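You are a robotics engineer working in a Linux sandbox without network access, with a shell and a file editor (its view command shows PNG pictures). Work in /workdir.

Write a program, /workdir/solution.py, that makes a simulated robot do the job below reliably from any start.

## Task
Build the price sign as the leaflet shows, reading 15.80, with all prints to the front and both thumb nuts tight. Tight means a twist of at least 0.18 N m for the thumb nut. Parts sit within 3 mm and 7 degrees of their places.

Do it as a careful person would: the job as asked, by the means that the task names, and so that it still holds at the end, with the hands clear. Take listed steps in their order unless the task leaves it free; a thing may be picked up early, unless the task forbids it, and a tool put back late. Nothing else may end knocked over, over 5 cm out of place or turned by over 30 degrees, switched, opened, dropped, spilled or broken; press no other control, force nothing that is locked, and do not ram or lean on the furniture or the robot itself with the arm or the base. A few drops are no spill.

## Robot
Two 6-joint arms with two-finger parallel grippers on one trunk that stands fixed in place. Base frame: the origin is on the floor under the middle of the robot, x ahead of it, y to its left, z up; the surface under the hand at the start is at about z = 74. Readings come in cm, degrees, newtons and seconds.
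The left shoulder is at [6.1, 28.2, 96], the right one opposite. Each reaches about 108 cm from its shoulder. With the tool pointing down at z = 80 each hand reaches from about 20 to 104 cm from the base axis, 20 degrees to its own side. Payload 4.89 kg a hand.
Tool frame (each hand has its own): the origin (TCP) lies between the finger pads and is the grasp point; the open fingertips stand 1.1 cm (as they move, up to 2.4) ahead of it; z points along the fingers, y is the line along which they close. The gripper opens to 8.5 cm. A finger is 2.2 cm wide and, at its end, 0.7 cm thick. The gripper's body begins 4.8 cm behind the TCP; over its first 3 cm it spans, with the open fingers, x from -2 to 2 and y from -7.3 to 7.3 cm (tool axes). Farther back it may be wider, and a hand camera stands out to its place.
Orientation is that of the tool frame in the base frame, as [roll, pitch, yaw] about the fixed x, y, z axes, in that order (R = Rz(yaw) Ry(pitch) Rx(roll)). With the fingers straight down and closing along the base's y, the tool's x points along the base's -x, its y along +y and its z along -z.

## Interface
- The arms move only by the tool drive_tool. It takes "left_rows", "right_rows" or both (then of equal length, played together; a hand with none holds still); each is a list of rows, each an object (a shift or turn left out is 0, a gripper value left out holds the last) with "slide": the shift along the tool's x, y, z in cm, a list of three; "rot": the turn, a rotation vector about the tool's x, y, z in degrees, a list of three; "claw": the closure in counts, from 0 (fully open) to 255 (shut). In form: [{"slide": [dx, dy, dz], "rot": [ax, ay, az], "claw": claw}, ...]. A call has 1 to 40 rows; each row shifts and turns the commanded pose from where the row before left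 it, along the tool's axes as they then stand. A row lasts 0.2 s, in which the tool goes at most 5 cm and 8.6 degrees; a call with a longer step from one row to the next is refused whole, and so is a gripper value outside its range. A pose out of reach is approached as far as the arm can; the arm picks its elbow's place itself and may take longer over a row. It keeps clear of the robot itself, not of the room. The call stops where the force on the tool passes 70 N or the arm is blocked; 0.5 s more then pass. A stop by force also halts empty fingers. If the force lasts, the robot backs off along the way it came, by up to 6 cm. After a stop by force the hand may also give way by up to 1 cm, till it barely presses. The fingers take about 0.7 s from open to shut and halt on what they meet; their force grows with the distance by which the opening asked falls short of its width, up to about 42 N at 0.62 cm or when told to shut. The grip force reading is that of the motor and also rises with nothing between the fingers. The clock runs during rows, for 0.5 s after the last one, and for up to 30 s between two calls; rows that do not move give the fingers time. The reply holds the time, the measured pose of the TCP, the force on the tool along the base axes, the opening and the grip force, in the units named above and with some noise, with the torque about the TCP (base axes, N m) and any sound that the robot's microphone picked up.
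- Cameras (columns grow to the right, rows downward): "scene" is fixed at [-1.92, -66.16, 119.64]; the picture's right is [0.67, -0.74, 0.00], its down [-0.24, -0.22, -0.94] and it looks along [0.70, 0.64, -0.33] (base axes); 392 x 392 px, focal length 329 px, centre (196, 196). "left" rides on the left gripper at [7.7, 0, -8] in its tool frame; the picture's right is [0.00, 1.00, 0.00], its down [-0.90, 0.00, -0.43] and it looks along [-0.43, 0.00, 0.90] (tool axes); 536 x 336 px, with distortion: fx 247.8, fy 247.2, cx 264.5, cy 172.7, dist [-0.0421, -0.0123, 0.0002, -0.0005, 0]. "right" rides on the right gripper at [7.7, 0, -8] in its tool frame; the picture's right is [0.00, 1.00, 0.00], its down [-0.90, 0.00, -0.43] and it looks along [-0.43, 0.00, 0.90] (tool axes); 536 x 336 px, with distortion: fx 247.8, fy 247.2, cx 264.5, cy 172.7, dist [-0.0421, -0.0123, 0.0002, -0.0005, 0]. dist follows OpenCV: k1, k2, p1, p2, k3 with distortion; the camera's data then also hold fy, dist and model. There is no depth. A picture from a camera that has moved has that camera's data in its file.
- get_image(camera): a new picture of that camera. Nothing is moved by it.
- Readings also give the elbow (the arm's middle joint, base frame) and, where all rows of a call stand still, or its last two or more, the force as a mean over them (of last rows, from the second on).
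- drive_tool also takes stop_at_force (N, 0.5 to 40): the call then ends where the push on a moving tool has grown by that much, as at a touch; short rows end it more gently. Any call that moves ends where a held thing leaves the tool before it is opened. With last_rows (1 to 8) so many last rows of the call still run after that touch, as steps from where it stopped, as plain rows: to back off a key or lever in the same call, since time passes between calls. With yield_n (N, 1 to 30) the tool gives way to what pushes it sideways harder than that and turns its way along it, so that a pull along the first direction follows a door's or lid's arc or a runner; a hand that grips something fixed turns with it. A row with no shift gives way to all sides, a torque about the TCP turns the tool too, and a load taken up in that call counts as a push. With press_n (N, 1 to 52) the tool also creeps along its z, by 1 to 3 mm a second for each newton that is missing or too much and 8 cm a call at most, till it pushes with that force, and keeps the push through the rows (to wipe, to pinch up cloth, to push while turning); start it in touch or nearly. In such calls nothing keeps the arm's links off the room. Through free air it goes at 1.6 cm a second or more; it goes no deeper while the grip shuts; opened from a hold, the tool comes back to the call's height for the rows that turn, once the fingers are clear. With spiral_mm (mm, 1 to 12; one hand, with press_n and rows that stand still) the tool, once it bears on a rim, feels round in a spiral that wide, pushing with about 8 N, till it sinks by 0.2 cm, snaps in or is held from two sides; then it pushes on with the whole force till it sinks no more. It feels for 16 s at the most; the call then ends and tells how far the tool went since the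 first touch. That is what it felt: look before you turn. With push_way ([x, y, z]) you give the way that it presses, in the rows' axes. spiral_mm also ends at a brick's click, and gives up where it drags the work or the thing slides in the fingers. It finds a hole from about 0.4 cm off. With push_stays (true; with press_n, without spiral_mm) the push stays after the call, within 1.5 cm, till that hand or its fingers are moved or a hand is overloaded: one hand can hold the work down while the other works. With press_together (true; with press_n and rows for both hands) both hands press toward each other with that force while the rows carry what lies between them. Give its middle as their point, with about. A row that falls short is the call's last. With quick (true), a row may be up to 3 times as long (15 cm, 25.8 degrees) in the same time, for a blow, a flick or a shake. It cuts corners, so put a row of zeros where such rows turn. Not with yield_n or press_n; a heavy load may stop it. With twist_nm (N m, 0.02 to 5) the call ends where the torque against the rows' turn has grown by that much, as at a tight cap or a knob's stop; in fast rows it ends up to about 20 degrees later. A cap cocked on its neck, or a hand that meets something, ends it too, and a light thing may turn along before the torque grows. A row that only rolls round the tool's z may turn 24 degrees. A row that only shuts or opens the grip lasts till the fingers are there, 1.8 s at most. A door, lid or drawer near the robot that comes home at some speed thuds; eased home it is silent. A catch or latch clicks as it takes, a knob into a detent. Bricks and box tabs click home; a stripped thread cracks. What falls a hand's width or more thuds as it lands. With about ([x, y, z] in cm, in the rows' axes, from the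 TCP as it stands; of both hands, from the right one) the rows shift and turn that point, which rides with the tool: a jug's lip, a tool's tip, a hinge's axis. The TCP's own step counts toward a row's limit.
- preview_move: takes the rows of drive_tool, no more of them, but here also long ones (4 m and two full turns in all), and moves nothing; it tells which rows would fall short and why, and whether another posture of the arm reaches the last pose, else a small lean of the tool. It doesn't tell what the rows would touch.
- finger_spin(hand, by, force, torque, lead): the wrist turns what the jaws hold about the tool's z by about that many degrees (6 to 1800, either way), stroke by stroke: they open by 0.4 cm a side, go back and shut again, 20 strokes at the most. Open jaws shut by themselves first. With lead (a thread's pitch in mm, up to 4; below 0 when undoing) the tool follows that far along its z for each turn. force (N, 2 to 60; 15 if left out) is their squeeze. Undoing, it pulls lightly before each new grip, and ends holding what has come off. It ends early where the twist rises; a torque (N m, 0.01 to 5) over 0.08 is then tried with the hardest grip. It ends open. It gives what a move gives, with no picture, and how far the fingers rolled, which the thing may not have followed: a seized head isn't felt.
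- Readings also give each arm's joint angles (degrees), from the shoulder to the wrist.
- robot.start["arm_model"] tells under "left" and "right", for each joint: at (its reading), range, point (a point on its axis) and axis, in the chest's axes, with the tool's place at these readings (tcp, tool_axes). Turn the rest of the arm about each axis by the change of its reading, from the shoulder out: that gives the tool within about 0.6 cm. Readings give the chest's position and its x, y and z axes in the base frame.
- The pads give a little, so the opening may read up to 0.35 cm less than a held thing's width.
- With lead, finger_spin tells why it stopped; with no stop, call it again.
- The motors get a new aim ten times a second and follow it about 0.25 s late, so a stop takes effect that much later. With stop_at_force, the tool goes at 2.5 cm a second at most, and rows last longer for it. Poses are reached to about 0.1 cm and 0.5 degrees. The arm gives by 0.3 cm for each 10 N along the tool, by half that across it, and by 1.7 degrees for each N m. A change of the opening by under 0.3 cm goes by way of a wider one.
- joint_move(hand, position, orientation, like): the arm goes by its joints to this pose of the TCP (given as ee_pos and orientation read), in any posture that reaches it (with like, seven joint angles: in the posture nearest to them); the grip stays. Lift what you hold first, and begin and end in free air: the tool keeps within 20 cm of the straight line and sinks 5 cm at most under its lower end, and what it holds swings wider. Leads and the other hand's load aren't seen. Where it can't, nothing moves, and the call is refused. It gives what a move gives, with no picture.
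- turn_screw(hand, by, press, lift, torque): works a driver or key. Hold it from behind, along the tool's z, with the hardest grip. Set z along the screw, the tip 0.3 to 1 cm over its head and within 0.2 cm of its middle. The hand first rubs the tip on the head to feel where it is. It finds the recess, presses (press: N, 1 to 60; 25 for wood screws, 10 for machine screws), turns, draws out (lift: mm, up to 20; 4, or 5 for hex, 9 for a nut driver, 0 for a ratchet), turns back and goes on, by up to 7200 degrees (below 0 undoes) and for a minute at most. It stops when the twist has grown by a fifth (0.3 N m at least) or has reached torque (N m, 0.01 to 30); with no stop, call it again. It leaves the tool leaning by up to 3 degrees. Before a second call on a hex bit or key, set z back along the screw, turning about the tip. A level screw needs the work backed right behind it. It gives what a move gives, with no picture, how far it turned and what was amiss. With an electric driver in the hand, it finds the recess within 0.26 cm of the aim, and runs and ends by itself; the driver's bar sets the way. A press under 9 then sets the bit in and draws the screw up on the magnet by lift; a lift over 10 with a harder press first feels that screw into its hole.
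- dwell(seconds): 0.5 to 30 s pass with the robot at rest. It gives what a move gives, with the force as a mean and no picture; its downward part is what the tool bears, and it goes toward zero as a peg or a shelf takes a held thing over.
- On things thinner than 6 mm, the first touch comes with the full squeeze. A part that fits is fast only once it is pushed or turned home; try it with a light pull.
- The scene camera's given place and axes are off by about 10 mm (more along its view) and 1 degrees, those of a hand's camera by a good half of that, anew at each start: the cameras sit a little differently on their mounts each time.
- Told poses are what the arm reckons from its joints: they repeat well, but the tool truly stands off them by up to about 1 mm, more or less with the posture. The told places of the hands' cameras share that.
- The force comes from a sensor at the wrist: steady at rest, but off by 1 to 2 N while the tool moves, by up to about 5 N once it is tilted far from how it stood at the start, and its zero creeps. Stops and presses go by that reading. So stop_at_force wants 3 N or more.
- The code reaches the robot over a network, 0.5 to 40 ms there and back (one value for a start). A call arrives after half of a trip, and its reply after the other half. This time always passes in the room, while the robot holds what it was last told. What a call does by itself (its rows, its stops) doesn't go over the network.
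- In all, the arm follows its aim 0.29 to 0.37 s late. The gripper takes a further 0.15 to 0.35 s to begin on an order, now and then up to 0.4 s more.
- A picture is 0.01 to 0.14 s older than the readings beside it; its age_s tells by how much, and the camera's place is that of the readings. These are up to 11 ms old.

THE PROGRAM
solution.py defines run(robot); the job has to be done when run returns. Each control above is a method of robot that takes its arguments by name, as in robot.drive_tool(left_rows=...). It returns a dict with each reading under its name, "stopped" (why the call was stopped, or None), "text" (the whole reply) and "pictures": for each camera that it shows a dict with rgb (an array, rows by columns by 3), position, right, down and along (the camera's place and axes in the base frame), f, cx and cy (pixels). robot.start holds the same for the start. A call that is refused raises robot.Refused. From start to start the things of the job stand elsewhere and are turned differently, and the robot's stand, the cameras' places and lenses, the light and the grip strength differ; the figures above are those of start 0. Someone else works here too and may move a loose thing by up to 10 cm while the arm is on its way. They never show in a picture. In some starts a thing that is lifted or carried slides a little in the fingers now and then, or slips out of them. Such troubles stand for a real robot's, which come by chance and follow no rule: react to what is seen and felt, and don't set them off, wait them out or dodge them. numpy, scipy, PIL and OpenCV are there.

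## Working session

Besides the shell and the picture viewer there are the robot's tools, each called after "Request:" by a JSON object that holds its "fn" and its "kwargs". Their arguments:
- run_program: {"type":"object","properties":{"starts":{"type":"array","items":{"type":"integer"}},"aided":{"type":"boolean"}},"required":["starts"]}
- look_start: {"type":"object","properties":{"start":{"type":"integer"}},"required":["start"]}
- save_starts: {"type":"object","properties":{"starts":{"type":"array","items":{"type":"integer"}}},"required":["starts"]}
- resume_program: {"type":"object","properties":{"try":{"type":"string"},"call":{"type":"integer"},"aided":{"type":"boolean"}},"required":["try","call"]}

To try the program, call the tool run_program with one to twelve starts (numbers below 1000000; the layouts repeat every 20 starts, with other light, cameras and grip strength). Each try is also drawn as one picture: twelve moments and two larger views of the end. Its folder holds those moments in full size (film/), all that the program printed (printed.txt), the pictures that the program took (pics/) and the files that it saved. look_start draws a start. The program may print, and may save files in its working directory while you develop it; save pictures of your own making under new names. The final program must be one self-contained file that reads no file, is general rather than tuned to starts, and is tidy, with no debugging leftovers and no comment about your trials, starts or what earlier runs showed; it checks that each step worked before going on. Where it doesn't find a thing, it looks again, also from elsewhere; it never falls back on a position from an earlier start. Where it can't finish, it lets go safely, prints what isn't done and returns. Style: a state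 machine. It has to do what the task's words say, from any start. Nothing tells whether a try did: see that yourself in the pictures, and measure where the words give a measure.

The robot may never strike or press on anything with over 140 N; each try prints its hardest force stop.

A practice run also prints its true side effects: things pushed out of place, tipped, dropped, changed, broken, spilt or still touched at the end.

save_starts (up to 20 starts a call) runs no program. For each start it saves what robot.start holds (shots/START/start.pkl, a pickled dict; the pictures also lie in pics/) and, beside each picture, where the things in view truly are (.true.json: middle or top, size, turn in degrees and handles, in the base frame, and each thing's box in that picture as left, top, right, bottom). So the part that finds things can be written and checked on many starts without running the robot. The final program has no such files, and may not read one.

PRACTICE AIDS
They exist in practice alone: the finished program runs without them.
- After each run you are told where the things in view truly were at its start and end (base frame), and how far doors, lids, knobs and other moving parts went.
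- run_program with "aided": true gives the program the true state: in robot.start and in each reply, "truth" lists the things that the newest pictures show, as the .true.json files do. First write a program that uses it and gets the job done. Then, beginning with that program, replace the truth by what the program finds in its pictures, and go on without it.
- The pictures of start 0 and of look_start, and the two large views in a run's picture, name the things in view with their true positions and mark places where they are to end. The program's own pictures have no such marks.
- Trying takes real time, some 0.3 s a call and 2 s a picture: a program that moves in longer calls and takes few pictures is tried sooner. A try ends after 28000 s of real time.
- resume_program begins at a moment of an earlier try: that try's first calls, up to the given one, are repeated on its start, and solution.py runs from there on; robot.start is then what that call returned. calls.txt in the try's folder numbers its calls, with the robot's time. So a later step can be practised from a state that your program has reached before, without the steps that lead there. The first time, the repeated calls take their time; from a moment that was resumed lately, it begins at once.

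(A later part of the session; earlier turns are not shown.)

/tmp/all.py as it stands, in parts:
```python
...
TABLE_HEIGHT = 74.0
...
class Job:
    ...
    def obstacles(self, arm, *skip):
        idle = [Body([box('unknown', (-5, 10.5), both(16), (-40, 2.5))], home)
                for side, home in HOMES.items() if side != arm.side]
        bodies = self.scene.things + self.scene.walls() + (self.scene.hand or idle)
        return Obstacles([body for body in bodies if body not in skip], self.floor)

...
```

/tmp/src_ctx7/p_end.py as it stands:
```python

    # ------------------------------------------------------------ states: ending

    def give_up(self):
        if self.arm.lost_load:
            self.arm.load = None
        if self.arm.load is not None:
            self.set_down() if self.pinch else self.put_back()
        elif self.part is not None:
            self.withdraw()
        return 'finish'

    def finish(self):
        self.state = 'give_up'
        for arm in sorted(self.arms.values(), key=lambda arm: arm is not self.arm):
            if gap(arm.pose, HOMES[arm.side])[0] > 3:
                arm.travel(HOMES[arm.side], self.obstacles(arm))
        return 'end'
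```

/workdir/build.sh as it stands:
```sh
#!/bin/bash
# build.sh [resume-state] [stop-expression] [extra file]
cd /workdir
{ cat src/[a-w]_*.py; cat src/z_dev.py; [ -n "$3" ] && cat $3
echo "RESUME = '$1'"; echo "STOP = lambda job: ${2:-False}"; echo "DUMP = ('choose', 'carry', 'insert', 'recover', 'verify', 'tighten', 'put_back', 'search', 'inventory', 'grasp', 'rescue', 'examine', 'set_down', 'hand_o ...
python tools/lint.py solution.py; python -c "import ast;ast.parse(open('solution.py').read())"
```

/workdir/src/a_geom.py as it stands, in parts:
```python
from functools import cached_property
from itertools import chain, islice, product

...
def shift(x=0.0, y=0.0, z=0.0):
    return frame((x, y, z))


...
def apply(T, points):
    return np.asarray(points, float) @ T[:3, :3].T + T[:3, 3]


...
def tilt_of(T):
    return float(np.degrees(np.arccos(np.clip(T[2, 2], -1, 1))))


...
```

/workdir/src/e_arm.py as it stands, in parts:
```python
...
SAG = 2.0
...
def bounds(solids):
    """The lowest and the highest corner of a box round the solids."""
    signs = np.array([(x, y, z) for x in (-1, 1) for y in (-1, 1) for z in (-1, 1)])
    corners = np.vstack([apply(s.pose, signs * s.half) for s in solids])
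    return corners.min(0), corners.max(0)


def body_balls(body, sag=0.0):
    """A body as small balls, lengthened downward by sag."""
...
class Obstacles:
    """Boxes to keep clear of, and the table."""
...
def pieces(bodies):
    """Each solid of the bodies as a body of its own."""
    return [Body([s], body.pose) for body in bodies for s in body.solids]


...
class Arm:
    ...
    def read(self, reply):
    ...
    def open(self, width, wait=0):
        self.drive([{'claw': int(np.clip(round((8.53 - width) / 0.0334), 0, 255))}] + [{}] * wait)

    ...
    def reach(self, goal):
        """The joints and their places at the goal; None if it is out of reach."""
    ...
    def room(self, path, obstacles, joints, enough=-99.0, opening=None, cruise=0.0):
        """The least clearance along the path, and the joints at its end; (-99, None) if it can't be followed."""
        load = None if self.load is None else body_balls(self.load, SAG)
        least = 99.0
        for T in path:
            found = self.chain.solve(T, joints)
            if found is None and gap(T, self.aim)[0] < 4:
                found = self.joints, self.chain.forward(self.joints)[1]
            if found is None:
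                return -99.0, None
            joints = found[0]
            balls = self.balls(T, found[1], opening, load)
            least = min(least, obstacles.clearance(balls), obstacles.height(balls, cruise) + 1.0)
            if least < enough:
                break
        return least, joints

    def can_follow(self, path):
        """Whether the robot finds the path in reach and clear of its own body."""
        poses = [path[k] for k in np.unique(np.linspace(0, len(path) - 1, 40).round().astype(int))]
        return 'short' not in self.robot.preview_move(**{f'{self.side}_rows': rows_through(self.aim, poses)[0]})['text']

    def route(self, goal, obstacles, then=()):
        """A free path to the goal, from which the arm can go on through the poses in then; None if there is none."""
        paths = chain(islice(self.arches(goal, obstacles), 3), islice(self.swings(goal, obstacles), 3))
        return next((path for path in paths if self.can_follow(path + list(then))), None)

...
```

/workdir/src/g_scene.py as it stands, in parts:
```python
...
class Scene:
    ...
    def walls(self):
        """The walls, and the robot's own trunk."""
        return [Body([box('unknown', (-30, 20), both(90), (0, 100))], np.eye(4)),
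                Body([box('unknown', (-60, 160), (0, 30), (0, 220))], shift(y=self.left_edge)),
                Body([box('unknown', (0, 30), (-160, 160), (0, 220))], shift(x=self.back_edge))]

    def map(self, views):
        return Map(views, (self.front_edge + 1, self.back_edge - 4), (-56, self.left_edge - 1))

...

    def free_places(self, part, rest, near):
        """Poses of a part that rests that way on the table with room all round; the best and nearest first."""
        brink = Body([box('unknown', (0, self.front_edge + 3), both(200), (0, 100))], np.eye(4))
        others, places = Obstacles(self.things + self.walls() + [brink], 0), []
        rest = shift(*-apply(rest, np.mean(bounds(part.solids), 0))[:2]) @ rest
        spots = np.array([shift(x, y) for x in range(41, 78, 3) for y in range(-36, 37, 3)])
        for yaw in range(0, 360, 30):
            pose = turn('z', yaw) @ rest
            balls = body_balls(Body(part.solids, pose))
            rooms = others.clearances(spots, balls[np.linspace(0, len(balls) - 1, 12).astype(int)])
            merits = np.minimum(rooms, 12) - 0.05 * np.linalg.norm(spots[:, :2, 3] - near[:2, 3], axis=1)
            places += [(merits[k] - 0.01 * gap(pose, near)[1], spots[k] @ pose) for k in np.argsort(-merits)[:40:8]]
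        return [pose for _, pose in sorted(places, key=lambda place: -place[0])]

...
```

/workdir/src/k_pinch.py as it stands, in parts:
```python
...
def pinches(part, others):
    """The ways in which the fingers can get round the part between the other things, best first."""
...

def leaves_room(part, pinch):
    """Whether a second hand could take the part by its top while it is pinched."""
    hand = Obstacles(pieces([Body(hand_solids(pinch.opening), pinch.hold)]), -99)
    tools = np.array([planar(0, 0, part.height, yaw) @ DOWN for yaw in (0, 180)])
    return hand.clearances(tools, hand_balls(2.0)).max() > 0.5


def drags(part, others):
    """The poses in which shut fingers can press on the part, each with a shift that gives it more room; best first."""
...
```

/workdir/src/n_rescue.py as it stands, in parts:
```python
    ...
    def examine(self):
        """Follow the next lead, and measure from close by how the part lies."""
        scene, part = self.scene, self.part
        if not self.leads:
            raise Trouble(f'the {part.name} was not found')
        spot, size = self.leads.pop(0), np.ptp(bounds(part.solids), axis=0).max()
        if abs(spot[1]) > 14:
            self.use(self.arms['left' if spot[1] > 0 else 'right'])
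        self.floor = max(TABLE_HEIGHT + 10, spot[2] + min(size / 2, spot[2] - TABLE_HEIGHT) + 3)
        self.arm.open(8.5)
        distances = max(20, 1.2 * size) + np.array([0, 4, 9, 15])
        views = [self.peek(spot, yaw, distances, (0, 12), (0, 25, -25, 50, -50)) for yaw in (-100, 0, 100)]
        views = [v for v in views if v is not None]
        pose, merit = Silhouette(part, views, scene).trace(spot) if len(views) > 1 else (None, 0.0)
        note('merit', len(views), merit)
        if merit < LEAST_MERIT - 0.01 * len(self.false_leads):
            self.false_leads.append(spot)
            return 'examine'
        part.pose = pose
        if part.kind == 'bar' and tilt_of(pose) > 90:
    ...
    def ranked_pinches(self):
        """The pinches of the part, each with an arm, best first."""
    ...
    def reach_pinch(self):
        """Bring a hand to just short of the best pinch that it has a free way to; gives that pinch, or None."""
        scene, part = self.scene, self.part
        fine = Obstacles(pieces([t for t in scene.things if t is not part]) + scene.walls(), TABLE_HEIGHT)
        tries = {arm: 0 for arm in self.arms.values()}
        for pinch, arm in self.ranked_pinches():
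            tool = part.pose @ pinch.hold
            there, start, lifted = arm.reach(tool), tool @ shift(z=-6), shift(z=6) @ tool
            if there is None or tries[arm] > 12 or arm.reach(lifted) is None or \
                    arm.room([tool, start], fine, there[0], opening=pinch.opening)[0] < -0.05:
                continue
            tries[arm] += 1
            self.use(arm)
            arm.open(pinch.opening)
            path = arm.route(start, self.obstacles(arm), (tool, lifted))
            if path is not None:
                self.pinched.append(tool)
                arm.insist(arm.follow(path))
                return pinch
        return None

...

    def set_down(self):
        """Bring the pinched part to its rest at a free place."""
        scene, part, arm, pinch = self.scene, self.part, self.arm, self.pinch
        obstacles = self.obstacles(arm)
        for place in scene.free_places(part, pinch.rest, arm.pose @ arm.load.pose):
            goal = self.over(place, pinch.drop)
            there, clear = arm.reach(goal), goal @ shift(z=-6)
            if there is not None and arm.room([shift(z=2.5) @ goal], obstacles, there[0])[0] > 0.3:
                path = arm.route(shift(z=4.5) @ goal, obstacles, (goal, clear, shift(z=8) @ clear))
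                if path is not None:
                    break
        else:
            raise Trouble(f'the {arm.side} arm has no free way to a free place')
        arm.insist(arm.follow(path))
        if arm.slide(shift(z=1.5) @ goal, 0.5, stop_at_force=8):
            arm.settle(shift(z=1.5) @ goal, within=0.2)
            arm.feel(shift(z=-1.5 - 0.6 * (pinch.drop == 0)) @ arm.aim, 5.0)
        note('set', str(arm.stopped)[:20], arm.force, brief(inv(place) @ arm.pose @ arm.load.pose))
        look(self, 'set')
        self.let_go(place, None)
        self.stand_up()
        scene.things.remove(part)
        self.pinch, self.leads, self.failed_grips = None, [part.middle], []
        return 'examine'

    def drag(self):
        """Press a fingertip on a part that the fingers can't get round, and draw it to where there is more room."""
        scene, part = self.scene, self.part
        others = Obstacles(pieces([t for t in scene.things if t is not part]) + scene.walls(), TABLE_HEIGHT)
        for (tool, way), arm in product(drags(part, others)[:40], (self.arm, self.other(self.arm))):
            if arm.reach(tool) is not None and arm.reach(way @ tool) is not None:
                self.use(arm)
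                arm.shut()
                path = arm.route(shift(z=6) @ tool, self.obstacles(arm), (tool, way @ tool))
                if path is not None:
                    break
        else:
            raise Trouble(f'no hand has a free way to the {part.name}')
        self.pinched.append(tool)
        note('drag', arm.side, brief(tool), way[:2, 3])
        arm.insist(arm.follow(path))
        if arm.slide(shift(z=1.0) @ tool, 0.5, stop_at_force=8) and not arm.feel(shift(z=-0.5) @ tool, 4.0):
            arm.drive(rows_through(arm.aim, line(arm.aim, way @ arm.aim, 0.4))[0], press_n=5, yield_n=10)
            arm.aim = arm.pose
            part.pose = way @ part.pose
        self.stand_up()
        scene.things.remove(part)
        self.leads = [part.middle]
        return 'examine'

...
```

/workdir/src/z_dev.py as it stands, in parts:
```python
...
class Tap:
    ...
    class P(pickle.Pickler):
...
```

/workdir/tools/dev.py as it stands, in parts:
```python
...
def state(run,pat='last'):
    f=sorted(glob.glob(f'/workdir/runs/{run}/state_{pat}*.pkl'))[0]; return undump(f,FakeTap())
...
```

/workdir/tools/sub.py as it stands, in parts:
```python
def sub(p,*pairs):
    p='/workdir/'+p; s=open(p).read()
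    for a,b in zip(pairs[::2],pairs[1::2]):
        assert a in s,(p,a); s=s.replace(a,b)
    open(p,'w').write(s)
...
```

```bash
cd /workdir && cat src/z_dev.py drops.py src/p_end.py tools/strip.py; cat tools/sub.py
```

```text
# ======================= development harness (never part of the final program)
import pickle, time, traceback, os


class Tap:
    def __init__(self, robot, calls=0):
        self._r, self.calls, self.log, self.start = robot, calls, [], robot.start
        self.Refused, self.truth, self.clock, self.label = robot.Refused, {}, 0.0, ''
        self.note(robot.start)

    def note(self, reply):
        for t in reply.get('truth') or []:
            if isinstance(t, dict):
                self.truth.setdefault(t['name'], [])
        seen = {}
        tr = reply.get('truth')
        if isinstance(tr, dict):
            tr = tr.get('things', [])
        for t in tr or []:
            seen.setdefault(t['name'], []).append(t)
        self.seen = seen or getattr(self, 'seen', {})
        self.clock = reply.get('clock', self.clock)

    def __getattr__(self, name):
        def call(**k):
            self.calls += 1
            t = time.time()
            r = getattr(self._r, name)(**k)
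            self.note(r)
            extra = [x for x in r['text'].split('\n') if not x.startswith(('left', 'right', 'chest', 'clock', 'stopped', 'taken', 'fingers', 'strokes'))]
            if name == 'preview_move':
                if 'short' in r['text']: note('PREVIEW', r['text'][:160])
            elif extra and name != 'get_image': note('HEARD', self.calls, extra); print('HEARD', self.calls, self.label, extra)
            self.log.append((self.calls, name, self.label, k, {a: b for a, b in r.items() if a != 'pictures'}, time.time() - t))
            return r
        return call


def dump(job, tap, name):
    class P(pickle.Pickler):
        def persistent_id(self, o):
            if o is tap: return 'robot'
            if isinstance(o, type) and globals().get(o.__name__) is o and o.__module__ == Tap.__module__: return o.__name__
            if isinstance(o, np.ndarray) and o.ndim == 3 and o.shape[0] == 336: return 'image'
    with open(name, 'wb') as f: P(f).dump(job)


def undump(name, tap):
    class U(pickle.Unpickler):
        def persistent_load(self, p):
            return tap if p == 'robot' else np.zeros((336, 536, 3), np.float32) if p == 'image' else globals()[p]
    with open(name, 'rb') as f: return U(f).load()


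NOTES = None


def note(*words):
    print('   ', *[np.round(w, 2) if isinstance(w, (float, np.ndarray)) else (w[0], round(w[1], 2)) if isinstance(w, tuple) and len(w) == 2 else w for w in words], flush=True, file=NOTES)


def brief(T):
    return np.round(np.r_[T[:3, 3], Rotation.from_matrix(T[:3, :3]).as_euler('xyz', degrees=True)], 2)


TRUE_NAMES = {'number one tile': '1', 'number five tile': '5', 'decimal point tile': '.', 'number eight tile': '8',
              'number zero tile': '0', 'unit tile': 'unit', 'number six tile': '6', 'number three tile': '3',
              'grooved post': 'post', 'middle bar': 'bar', 'name board': 'board', 'top rail': 'rail',
              'thumb nut': 'nut', 'offer star': 'star', 'sign base': 'base', 'near tile holder': 'tile rack', 'far tile holder': 'tile rack',
              'post holder': 'post rack', 'star holder': 'star rack', 'name board holder': 'board rack'}
TRUE_HEIGHT = {'post': 18.4, 'bar': 1.4, 'board': 7.2, 'rail': 2.6, 'nut': 1.6, 'star': 8.8, 'base': 4.4, 'tile': 7.0, 'post rack': 3.0}


def true_pose(t):
    return planar(t['centre'][0], t['centre'][1], t['foot_top_z'][0], t['yaw'])


def where(job, thing):
    return job.arm.pose @ job.arm.load.pose if thing not in job.scene.things and job.arm.load is not None else thing.pose


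def truth_of(job, thing):
    T = where(job, thing)
    c = apply(T, (0, 0, TRUE_HEIGHT.get(thing.kind, 2.0) / 2))
    found = [t for n, ts in job.robot.seen.items() if TRUE_NAMES.get(n) == thing.name for t in ts]
    if not found: return None
    t = min(found, key=lambda t: np.linalg.norm(np.array(t['centre']) - c))
    twins = [o for o in job.scene.things if o.name == thing.name and o is not thing]
    if any(np.linalg.norm(o.pose[:2, 3] - t['centre'][:2]) < 1.5 for o in twins): return None
    return t, (np.array(t['centre']) - c) @ T[:3, :3], 0 if thing.kind == 'nut' else wrap(t['yaw'] - yaw_of(T), 180 if thing.kind in ('bar', 'rail') or 'rack' in thing.kind else 360)


def error(job, thing):
    r = truth_of(job, thing)
    return 'err ?' if r is None else f'err {r[1][0]:.2f} {r[1][1]:.2f} {r[1][2]:.2f} yaw {r[2]:.1f} tilt {r[0]["tilt"]}'


def look(job, where):
    if job.robot.seen and LOOK:
        job.arm.look(); check(job, where)


LOOK = True


def check(job, where):
    """compare all with the truth"""
    held = job.part if job.arm.load is not None else None
    for thing in job.scene.things + ([held] if held else []):
        r = truth_of(job, thing)
        if r is None or thing.astray: continue
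        t, d, dy = r
        odd = np.linalg.norm(d) > (0.24 if thing is held else 0.35 if thing.placed else 0.7) or abs(dy) > 4 or t['tilt'] > (1 if thing is held else 4)
        key = np.round(d * 3).tolist() if thing is held else t['centre']
        if odd and getattr(thing, 'told', None) != key:
            thing.told = key
            line = f'EVENT {job.robot.calls} {job.robot.label} {where}: {thing.name} {"held" if thing is held else ""} {error(job, thing)} {t["foot_top_z"]} open {job.arm.opening}'
            note(line); print(line)


def traced(job, oriented):
    t = truth_of(job, job.part)
    line = f'TRACED {job.robot.calls} {job.part.name} at {np.round(job.part.middle, 1)} tilt {tilt_of(job.part.pose):.0f} {oriented}'
    if t: line += f' err {np.round(np.array(t[0]["centre"]) - job.part.middle, 2)} tilt {t[0]["tilt"]}'
    note(line); print(line)


def run(robot):
    np.set_printoptions(precision=2, suppress=True, linewidth=200)
    global NOTES
    NOTES = open('notes.txt', 'w')
    t0 = time.time()
    if RESUME:
        tap = Tap(robot, int(RESUME.split('_')[-1][:-4]))
        job = undump('/workdir/runs/' + RESUME, tap)
    else:
        tap = Tap(robot)
        job = Job(tap)
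    try:
        while job.state != 'end':
            tap.label = f'{job.state} {getattr(job.part, "name", "")}'
            dump(job, tap, f'state_{job.state}_{tap.calls}.pkl') if job.state in DUMP else None
            print(f'[{tap.calls}] {tap.clock:.0f}s {tap.label}', flush=True, file=NOTES)
            if STOP and STOP(job): break
            job.advance()
    except Exception:
        traceback.print_exc(file=NOTES); NOTES.flush(); print('CRASH', tap.label, traceback.format_exc().strip().split('\n')[-1])
    job.report()
    pickle.dump(tap.log, open('log.pkl', 'wb'))
    dump(job, tap, f'state_last_{tap.calls}.pkl')
    print('step', job.step, 'calls', tap.calls, 'pictures', sum(l[1] == 'get_image' for l in tap.log), 'real', round(time.time() - t0), 'own', round(time.time() - t0 - sum(l[-1] for l in tap.log)), 'clock', tap.clock)


_Job = Job
DROP_KINDS = ('board', 'star')
SKIP = (0, 1, 2, 3, 4, 5, 11, 12)
CHANCE = 1.0


class Job(_Job):
    """emulated slips"""
    def choose(self):
        while self.step in SKIP:
            self.step += 1
        return _Job.choose(self)

    def carry(self):
        if not hasattr(self, 'rng'):
            self.rng, self.dropped = np.random.default_rng(int(abs(self.robot.start['right_ee_pos'][0] * 100))), set()
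        first = self.step not in self.dropped
        self.dropped.add(self.step)
        if not first or self.part.kind not in DROP_KINDS or self.rng.random() > CHANCE:
            return _Job.carry(self)
        arm = self.arm
        path = arm.route(self.over(self.seat(self.grip.seat_yaw), self.how.hover), self.obstacles(arm))
        if path is None:
            raise Trouble('no way')
        rows = []
        k = int(self.rng.integers(1, max(2, len(path) - 2)))
        for T in path[:k + 3][:39]:
            step = frame_step(inv(arm.aim) @ T)
            rows.append({'slide': step[:3].tolist(), 'rot': np.degrees(step[3:]).tolist()})
            arm.aim = T
        rows[min(k, len(rows) - 1)]['claw'] = int((8.53 - self.how.width - 1.5) / 0.0334)
        arm.read(self.robot.drive_tool(**{f'{arm.side}_rows': rows})); arm.aim = arm.pose
        print('DROP', self.robot.calls, self.part.name); note('DROP', self.part.name)
        return 'recover'

    # ------------------------------------------------------------ states: ending

    def give_up(self):
        """Set down what a hand still holds, and let go."""
        if self.giver is not None:
            self.end_offer() if self.arm.load is None else self.part_hands()
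        if self.arm.lost_load:
            self.arm.load = None
        if self.arm.load is not None:
            self.set_down() if self.pinch else self.put_back()
        elif self.part is not None:
            self.withdraw()
        return 'finish'

    def finish(self):
        self.use(self.other(self.arm))
        self.go_home(self.arm)
        return 'end'

    def report(self):
        undone = [name for name, _ in STEPS[self.step:]]
        if undone:
            say('Not done; still to be fitted:', ', '.join(undone))
        if self.unconfirmed:
            say('Fitted, but not seen to sit right:', ', '.join(self.unconfirmed))
        if not undone and not self.unconfirmed:
            say('The sign is built, and both nuts are tight.')
import glob,re
HEAD='''"""Builds the price sign 15.80 with two arms, as a state machine (class Job).

The hand cameras find the kit by its colours and measure each part by fitting its shape to the edges in their
pictures. The parts go in one by one in the leaflet's order: they are felt down into their places and checked from
two sides, and each nut has to hold a measured twist. What was moved is looked for again, and what has slipped out
of the fingers is found, stood upright and taken anew.
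"""
'''
TAIL='''

def run(robot):
    job = Job(robot)
    while job.state != 'end':
        job.advance()
    job.report()
'''
out=[]
for l in ''.join(open(f).read() for f in sorted(glob.glob('/workdir/src/[a-w]_*.py'))).split('\n'):
    if re.match(r"\s*(note\(|check\(self|look\(self|traced\(|thing\.matches = |before = heading|if isinstance\(trouble, ValueError\): note)",l): continue
    out.append(l)
print(HEAD+'\n'.join(out).rstrip()+'\n'+TAIL,end='')
def sub(p,*pairs):
    p='/workdir/'+p; s=open(p).read()
    for a,b in zip(pairs[::2],pairs[1::2]):
        assert a in s,(p,a); s=s.replace(a,b)
    open(p,'w').write(s)
def cut(p,a,b,new):
    p='/workdir/'+p; s=open(p).read(); i=s.index(a); j=len(s) if b is None else s.index(b,i)
    open(p,'w').write(s[:i]+new+s[j:])
```

```bash
cd /workdir && head -12 src/a_geom.py && cat > /tmp/e.py <<'E'
exec(open('/workdir/tools/sub.py').read())
sub('src/k_pinch.py','''def leaves_room(part, pinch):''','''def sequels(part, rest):
    """The best pinches that the part would offer at that rest, with nothing round it."""
    lying = copy(part)
    lying.pose = rest
    found = pinches(lying, [])
    return [pinch for pinch in found[:12] if pinch.merit > found[0].merit - 0.3]


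def leaves_room(part, pinch):''')
sub('src/e_arm.py','''        """The least clearance along the path, and the joints at its end; (-99, None) if it can't be followed."""
        load = None if self.load is None else body_balls(self.load, SAG)''','''        """The least clearance along the path, and the joints at its end; (-99, None) if it can't be followed.
        With an opening, it is that of an empty hand."""
        load = None if self.load is None or opening is not None else body_balls(self.load, SAG)''',
'''    def can_follow(self, path):''','''    def can_pinch(self, tool, opening, obstacles, room):
        """Whether the open hand has that much room to go in to the pose, and can rise from there."""
        there = self.reach(tool)
        return there is not None and self.reach(shift(z=6) @ tool) is not None and \\
            self.room([tool, tool @ shift(z=-6)], obstacles, there[0], opening=opening)[0] > room

    def can_follow(self, path):''')
sub('src/n_rescue.py','''        scene, part = self.scene, self.part
        fine = Obstacles(pieces([t for t in scene.things if t is not part]) + scene.walls(), TABLE_HEIGHT)
        tries = {arm: 0 for arm in self.arms.values()}
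        for pinch, arm in self.ranked_pinches():
            tool = part.pose @ pinch.hold
            there, start, lifted = arm.reach(tool), tool @ shift(z=-6), shift(z=6) @ tool
            if there is None or tries[arm] > 12 or arm.reach(lifted) is None or \\
                    arm.room([tool, start], fine, there[0], opening=pinch.opening)[0] < -0.05:
                continue
''','''        others, tries = self.scene.shapes(self.part), {arm: 0 for arm in self.arms.values()}
        for pinch, arm in self.ranked_pinches():
            tool = self.part.pose @ pinch.hold
            if tries[arm] > 12 or not arm.can_pinch(tool, pinch.opening, others, -0.05):
                continue
''','''arm.route(start, self.obstacles(arm), (tool, lifted))''','''arm.route(tool @ shift(z=-6), self.obstacles(arm), (tool, shift(z=6) @ tool))''',
'''    def set_down(self):
''','''    def resting_places(self):
        """The free places for the pinched part, best first. Where it is to lie, the next pinch has to be in reach."""
        part, rest, others = self.part, self.pinch.rest, self.scene.shapes(self.part)
        places = self.scene.free_places(part, rest, self.arm.pose @ self.arm.load.pose, self.pinched[:-1])
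        options = list(product(sequels(part, rest) if tilt_of(rest) > 80 else (), self.arms.values()))
        return sorted(places, key=lambda place: not any(arm.can_pinch(place @ pinch.hold, pinch.opening, others, 0.5)
                                                        for pinch, arm in options))

    def set_down(self):
''','''for place in scene.free_places(part, pinch.rest, arm.pose @ arm.load.pose):''','''for place in self.resting_places():''',
'''        others = Obstacles(pieces([t for t in scene.things if t is not part]) + scene.walls(), TABLE_HEIGHT)
        for (tool, way), arm in product(drags(part, others)[:40]''','''        for (tool, way), arm in product(drags(part, scene.shapes(part))[:40]''')
sub('src/g_scene.py','''    def map(self, views):''','''    def shapes(self, but):
        """All but that thing as obstacles, each in its true shape."""
        return Obstacles(pieces([t for t in self.things if t is not but]) + self.walls(), TABLE_HEIGHT)

    def map(self, views):''',
'''    def free_places(self, part, rest, near):
        """Poses of a part that rests that way on the table with room all round; the best and nearest first."""''',
'''    def free_places(self, part, rest, near, tried=()):
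        """Poses of a part that rests that way on the table with room all round; the best and nearest first,
        but rather not where it was tried before."""''',
'''            places += [(merits[k] - 0.01''','''            merits -= sum(1.5 * (np.linalg.norm(spots[:, :2, 3] - old[:2, 3], axis=1) < 7) for old in tried)
            places += [(merits[k] - 0.01''')
sub('src/a_geom.py','from itertools import','from copy import copy\nfrom itertools import')
E
python /tmp/e.py && cat > tools/t51.py <<'E'
import sys
exec(open('/workdir/tools/dev.py').read())
for run,pat in zip(sys.argv[1::2],sys.argv[2::2]):
    job=state(run,pat); part=job.part; scene=job.scene
    t0=time.time(); P=job.resting_places(); print(run,pat,part.name,tilt_of(job.pinch.rest),len(P),round(time.time()-t0,1))
    S=sequels(part,job.pinch.rest); others=scene.shapes(part)
    print([(round(p.merit,2),round(tilt_of(p.rest))) for p in S])
    for place in P[:8]:
        print(apply(place,np.mean(bounds(part.solids),0)).round(1),place[:3,2].round(2),[sum(a.can_pinch(place@p.hold,p.opening,others,0.5) for p in S) for a in job.arms.values()])
E
python tools/t51.py 032_start157 set_down_218 032_start157 set_down_245 032_start157 set_down_454
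```

```text
from functools import cached_property
from itertools import chain, islice, product

import numpy as np
import cv2
from scipy.spatial.transform import Rotation


# ---------------------------------------------------------------- frames (cm, degrees)

def frame(pos=(0, 0, 0), rot=None):
    T = np.eye(4)
032_start157 set_down_218 0 89.99999999999999 60 1.2
[(np.float64(0.47), 0), (np.float64(0.44), 0), (np.float64(0.41), 0), (np.float64(0.39), 0), (np.float64(0.39), 0), (np.float64(0.34), 0), (np.float64(0.34), 0), (np.float64(0.29), 0), (np.float64(0.29), 0), (np.float64(0.29), 0), (np.float64(0.29), 0), (np.float64(0.29), 0)]
[41.  21.  74.4] [-0.5   0.87  0.  ] [np.int64(0), np.int64(11)]
[ 56.  -12.   74.4] [-0.87 -0.5   0.  ] [np.int64(9), np.int64(9)]
[41.  21.  74.4] [ 0.5  -0.87  0.  ] [np.int64(8), np.int64(8)]
[41.  18.  74.4] [-0.5  -0.87  0.  ] [np.int64(2), np.int64(2)]
[ 53.  -12.   74.4] [-0. -1.  0.] [np.int64(7), np.int64(11)]
[ 53.  -12.   74.4] [0. 1. 0.] [np.int64(7), np.int64(7)]
[41.  18.  74.4] [ 1. -0.  0.] [np.int64(9), np.int64(9)]
[41.  21.  74.4] [ 0.87 -0.5   0.  ] [np.int64(9), np.int64(9)]
032_start157 set_down_245 0 89.99999999999999 60 1.1
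[(np.float64(0.47), 0), (np.float64(0.44), 0), (np.float64(0.41), 0), (np.float64(0.39), 0), (np.float64(0.39), 0), (np.float64(0.34), 0), (np.float64(0.34), 0), (np.float64(0.29), 0), (np.float64(0.29), 0), (np.float64(0.29), 0), (np.float64(0.29), 0), (np.float64(0.29), 0)]
[41.  21.  74.4] [-0.5   0.87  0.  ] [np.int64(0), np.int64(11)]
[41.  21.  74.4] [ 0.5  -0.87  0.  ] [np.int64(8), np.int64(8)]
[41.  18.  74.4] [-0.5  -0.87  0.  ] [np.int64(2), np.int64(2)]
[41.  18.  74.4] [ 1. -0.  0.] [np.int64(9), np.int64(9)]
[41.  21.  74.4] [0. 1. 0.] [np.int64(8), np.int64(5)]
[41.  21.  74.4] [-0. -1.  0.] [np.int64(9), np.int64(9)]
[41.  21.  74.4] [ 0.87 -0.5   0.  ] [np.int64(9), np.int64(9)]
[ 56.  -12.   74.4] [0.87 0.5  0.  ] [np.int64(12), np.int64(9)]
032_start157 set_down_454 0 89.99999999999999 60 1.0
[(np.float64(0.47), 0), (np.float64(0.44), 0), (np.float64(0.41), 0), (np.float64(0.39), 0), (np.float64(0.39), 0), (np.float64(0.34), 0), (np.float64(0.34), 0), (np.float64(0.29), 0), (np.float64(0.29), 0), (np.float64(0.29), 0), (np.float64(0.29), 0), (np.float64(0.29), 0)]
[ 53.  -12.   74.4] [0. 1. 0.] [np.int64(7), np.int64(7)]
[ 53.  -12.   74.4] [-0.5   0.87  0.  ] [np.int64(8), np.int64(8)]
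[56.  -9.  74.4] [-1.  0.  0.] [np.int64(8), np.int64(7)]
[ 56.  -12.   74.4] [0.87 0.5  0.  ] [np.int64(12), np.int64(9)]
[ 56.  -12.   74.4] [-0.87 -0.5   0.  ] [np.int64(9), np.int64(9)]
[ 53.  -12.   74.4] [-0.87  0.5   0.  ] [np.int64(6), np.int64(7)]
[56.  -9.  74.4] [ 1. -0.  0.] [np.int64(7), np.int64(10)]
[53.  -9.  74.4] [0.5  0.87 0.  ] [np.int64(3), np.int64(3)]
```

```bash
cd /workdir && cat > /tmp/e.py <<'E'
exec(open('/workdir/tools/sub.py').read())
sub('src/n_rescue.py','''        return sorted(places, key=lambda place: not any(arm.can_pinch(place @ pinch.hold, pinch.opening, others, 0.5)
                                                        for pinch, arm in options))
''','''
        def hindered(place):
            return sum(not arm.can_pinch(place @ pinch.hold, pinch.opening, others, 0.5) for pinch, arm in options)

        return sorted(places, key=lambda place: max(hindered(place), len(options) / 2))
''')
E
python /tmp/e.py && python tools/t51.py 032_start157 set_down_218 032_start157 set_down_245 | cut -c1-120 && ./build.sh 032_start157/state_set_down_218.pkl "job.step>4"
```

```text
032_start157 set_down_218 0 89.99999999999999 60 4.1
[(np.float64(0.47), 0), (np.float64(0.44), 0), (np.float64(0.41), 0), (np.float64(0.39), 0), (np.float64(0.39), 0), (np.
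[ 56.  -12.   74.4] [-0.87 -0.5   0.  ] [np.int64(9), np.int64(9)]
[41.  21.  74.4] [ 0.5  -0.87  0.  ] [np.int64(8), np.int64(8)]
[ 53.  -12.   74.4] [-0. -1.  0.] [np.int64(7), np.int64(11)]
[ 53.  -12.   74.4] [0. 1. 0.] [np.int64(7), np.int64(7)]
[41.  18.  74.4] [ 1. -0.  0.] [np.int64(9), np.int64(9)]
[41.  21.  74.4] [ 0.87 -0.5   0.  ] [np.int64(9), np.int64(9)]
[ 56.  -12.   74.4] [0.87 0.5  0.  ] [np.int64(12), np.int64(9)]
[ 53.  -12.   74.4] [-0.87 -0.5   0.  ] [np.int64(9), np.int64(7)]
032_start157 set_down_245 0 89.99999999999999 60 3.6
[(np.float64(0.47), 0), (np.float64(0.44), 0), (np.float64(0.41), 0), (np.float64(0.39), 0), (np.float64(0.39), 0), (np.
[41.  21.  74.4] [ 0.5  -0.87  0.  ] [np.int64(8), np.int64(8)]
[41.  18.  74.4] [ 1. -0.  0.] [np.int64(9), np.int64(9)]
[41.  21.  74.4] [0. 1. 0.] [np.int64(8), np.int64(5)]
[41.  21.  74.4] [-0. -1.  0.] [np.int64(9), np.int64(9)]
[41.  21.  74.4] [ 0.87 -0.5   0.  ] [np.int64(9), np.int64(9)]
[ 56.  -12.   74.4] [0.87 0.5  0.  ] [np.int64(12), np.int64(9)]
[59.  -9.  74.4] [-0.87 -0.5   0.  ] [np.int64(11), np.int64(11)]
[62.  -9.  74.4] [-0.87  0.5   0.  ] [np.int64(5), np.int64(9)]
unused local crease in __init__
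unused local camera in slopes
unused local bodies in __init__
unused local T in snap
unused local signs in bounds
unused local spin in between
unused local elbow in balls
unused local misfit in read_tile
unused local spot in groove_turn
unused local tip in finger_balls
unused local y in finger_balls
unused local body in pinch_boxes
unused local first in pinch_boxes
unused local fit in calibrate
unused local name in choose
unused local fit in approach
unused local distances in examine
unused local far in hand_over
```

Request:
{"fn": "resume_program", "kwargs": {"try": "032_start157", "call": 218, "aided": true}}

```text
start 157: the program ran to its end; ended at 476 s after 80 calls; force stops 0; side effects: none; picture: runs/033_start157/film.png
truly, at the start (base frame, cm): sign base middle [47.5, 4.5, 76.2], turned 177.0 degrees; number one tile middle [51.1, 25.1, 78.3], turned -62.0 degrees; number five tile middle [69.0, 16.8, 78.3], turned -90.0 degrees; decimal point tile middle [54.2, 19.3, 78.3], turned -62.0 degrees; number eight tile middle [68.9, 36.6, 78.3], turned -90.0 degrees; number zero tile middle [48.1, 31.0, 78.3], turned -62.0 degrees; unit tile middle [69.0, 30.0, 78.3], turned -90.0 degrees; grooved post middle [58.6, -33.8, 84.0], turned -80.0 degrees; grooved post middle [59.8, -40.7, 84.0], turned 100.0 degrees; middle bar middle [43.7, -17.6, 74.7], turned 96.0 degrees; name board middle [82.8, -30.4, 78.4], turned -94.0 degrees; top rail middle [77.3, -1.8, 75.3], turned 62.0 degrees; offer star middle [79.1, 30.0, 79.2], turned -105.0 degrees; thumb nut middle [61.7, -20.8, 74.8], turned -107.0 degrees; thumb nut middle [65.0, -27.1, 74.8], turned -46.0 degrees; number six tile middle [45.0, 36.8, 78.3], turned -62.0 degrees
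truly, at the end (base frame, cm): sign base middle [47.5, 4.5, 76.2], turned 177.0 degrees; number one tile middle [57.3, 4.0, 79.1], turned 177.0 degrees; number five tile middle [53.3, 4.3, 79.1], turned 177.0 degrees; decimal point tile middle [50.1, 4.4, 79.1], turned 177.0 degrees; number eight tile middle [46.8, 4.5, 79.1], turned 177.0 degrees; number zero tile middle [42.7, 4.7, 79.1], turned 177.0 degrees; unit tile middle [69.0, 30.0, 78.3], turned -90.0 degrees; grooved post middle [58.6, -33.8, 84.0], turned -80.0 degrees; grooved post middle [59.8, -40.7, 84.0], turned 100.0 degrees; middle bar middle [43.7, -17.6, 74.7], turned 96.0 degrees; name board middle [82.8, -30.4, 78.4], turned -94.0 degrees; top rail middle [77.3, -1.8, 75.3], turned 62.0 degrees; offer star middle [79.1, 30.0, 79.2], turned -105.0 degrees; thumb nut middle [61.7, -20.8, 74.8], turned -107.0 degrees; thumb nut middle [65.0, -27.1, 74.8], turned -46.0 degrees; near tile holder middle [49.7, 28.1, 75.0], turned -62.0 degrees
TRACED 237 0 at [ 55.9 -12.   74.4] tilt 90 True err [ 0.08  0.01 -0.  ] tilt 90
TRACED 275 0 at [ 53.1 -11.9  77.5] tilt 0 True err [0.03 0.01 0.02] tilt 0
Not done; still to be fitted: unit, post, post, bar, board, rail, nut, nut, star
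step 5 calls 298 pictures 17 real 90 own 9 clock 476.1
```

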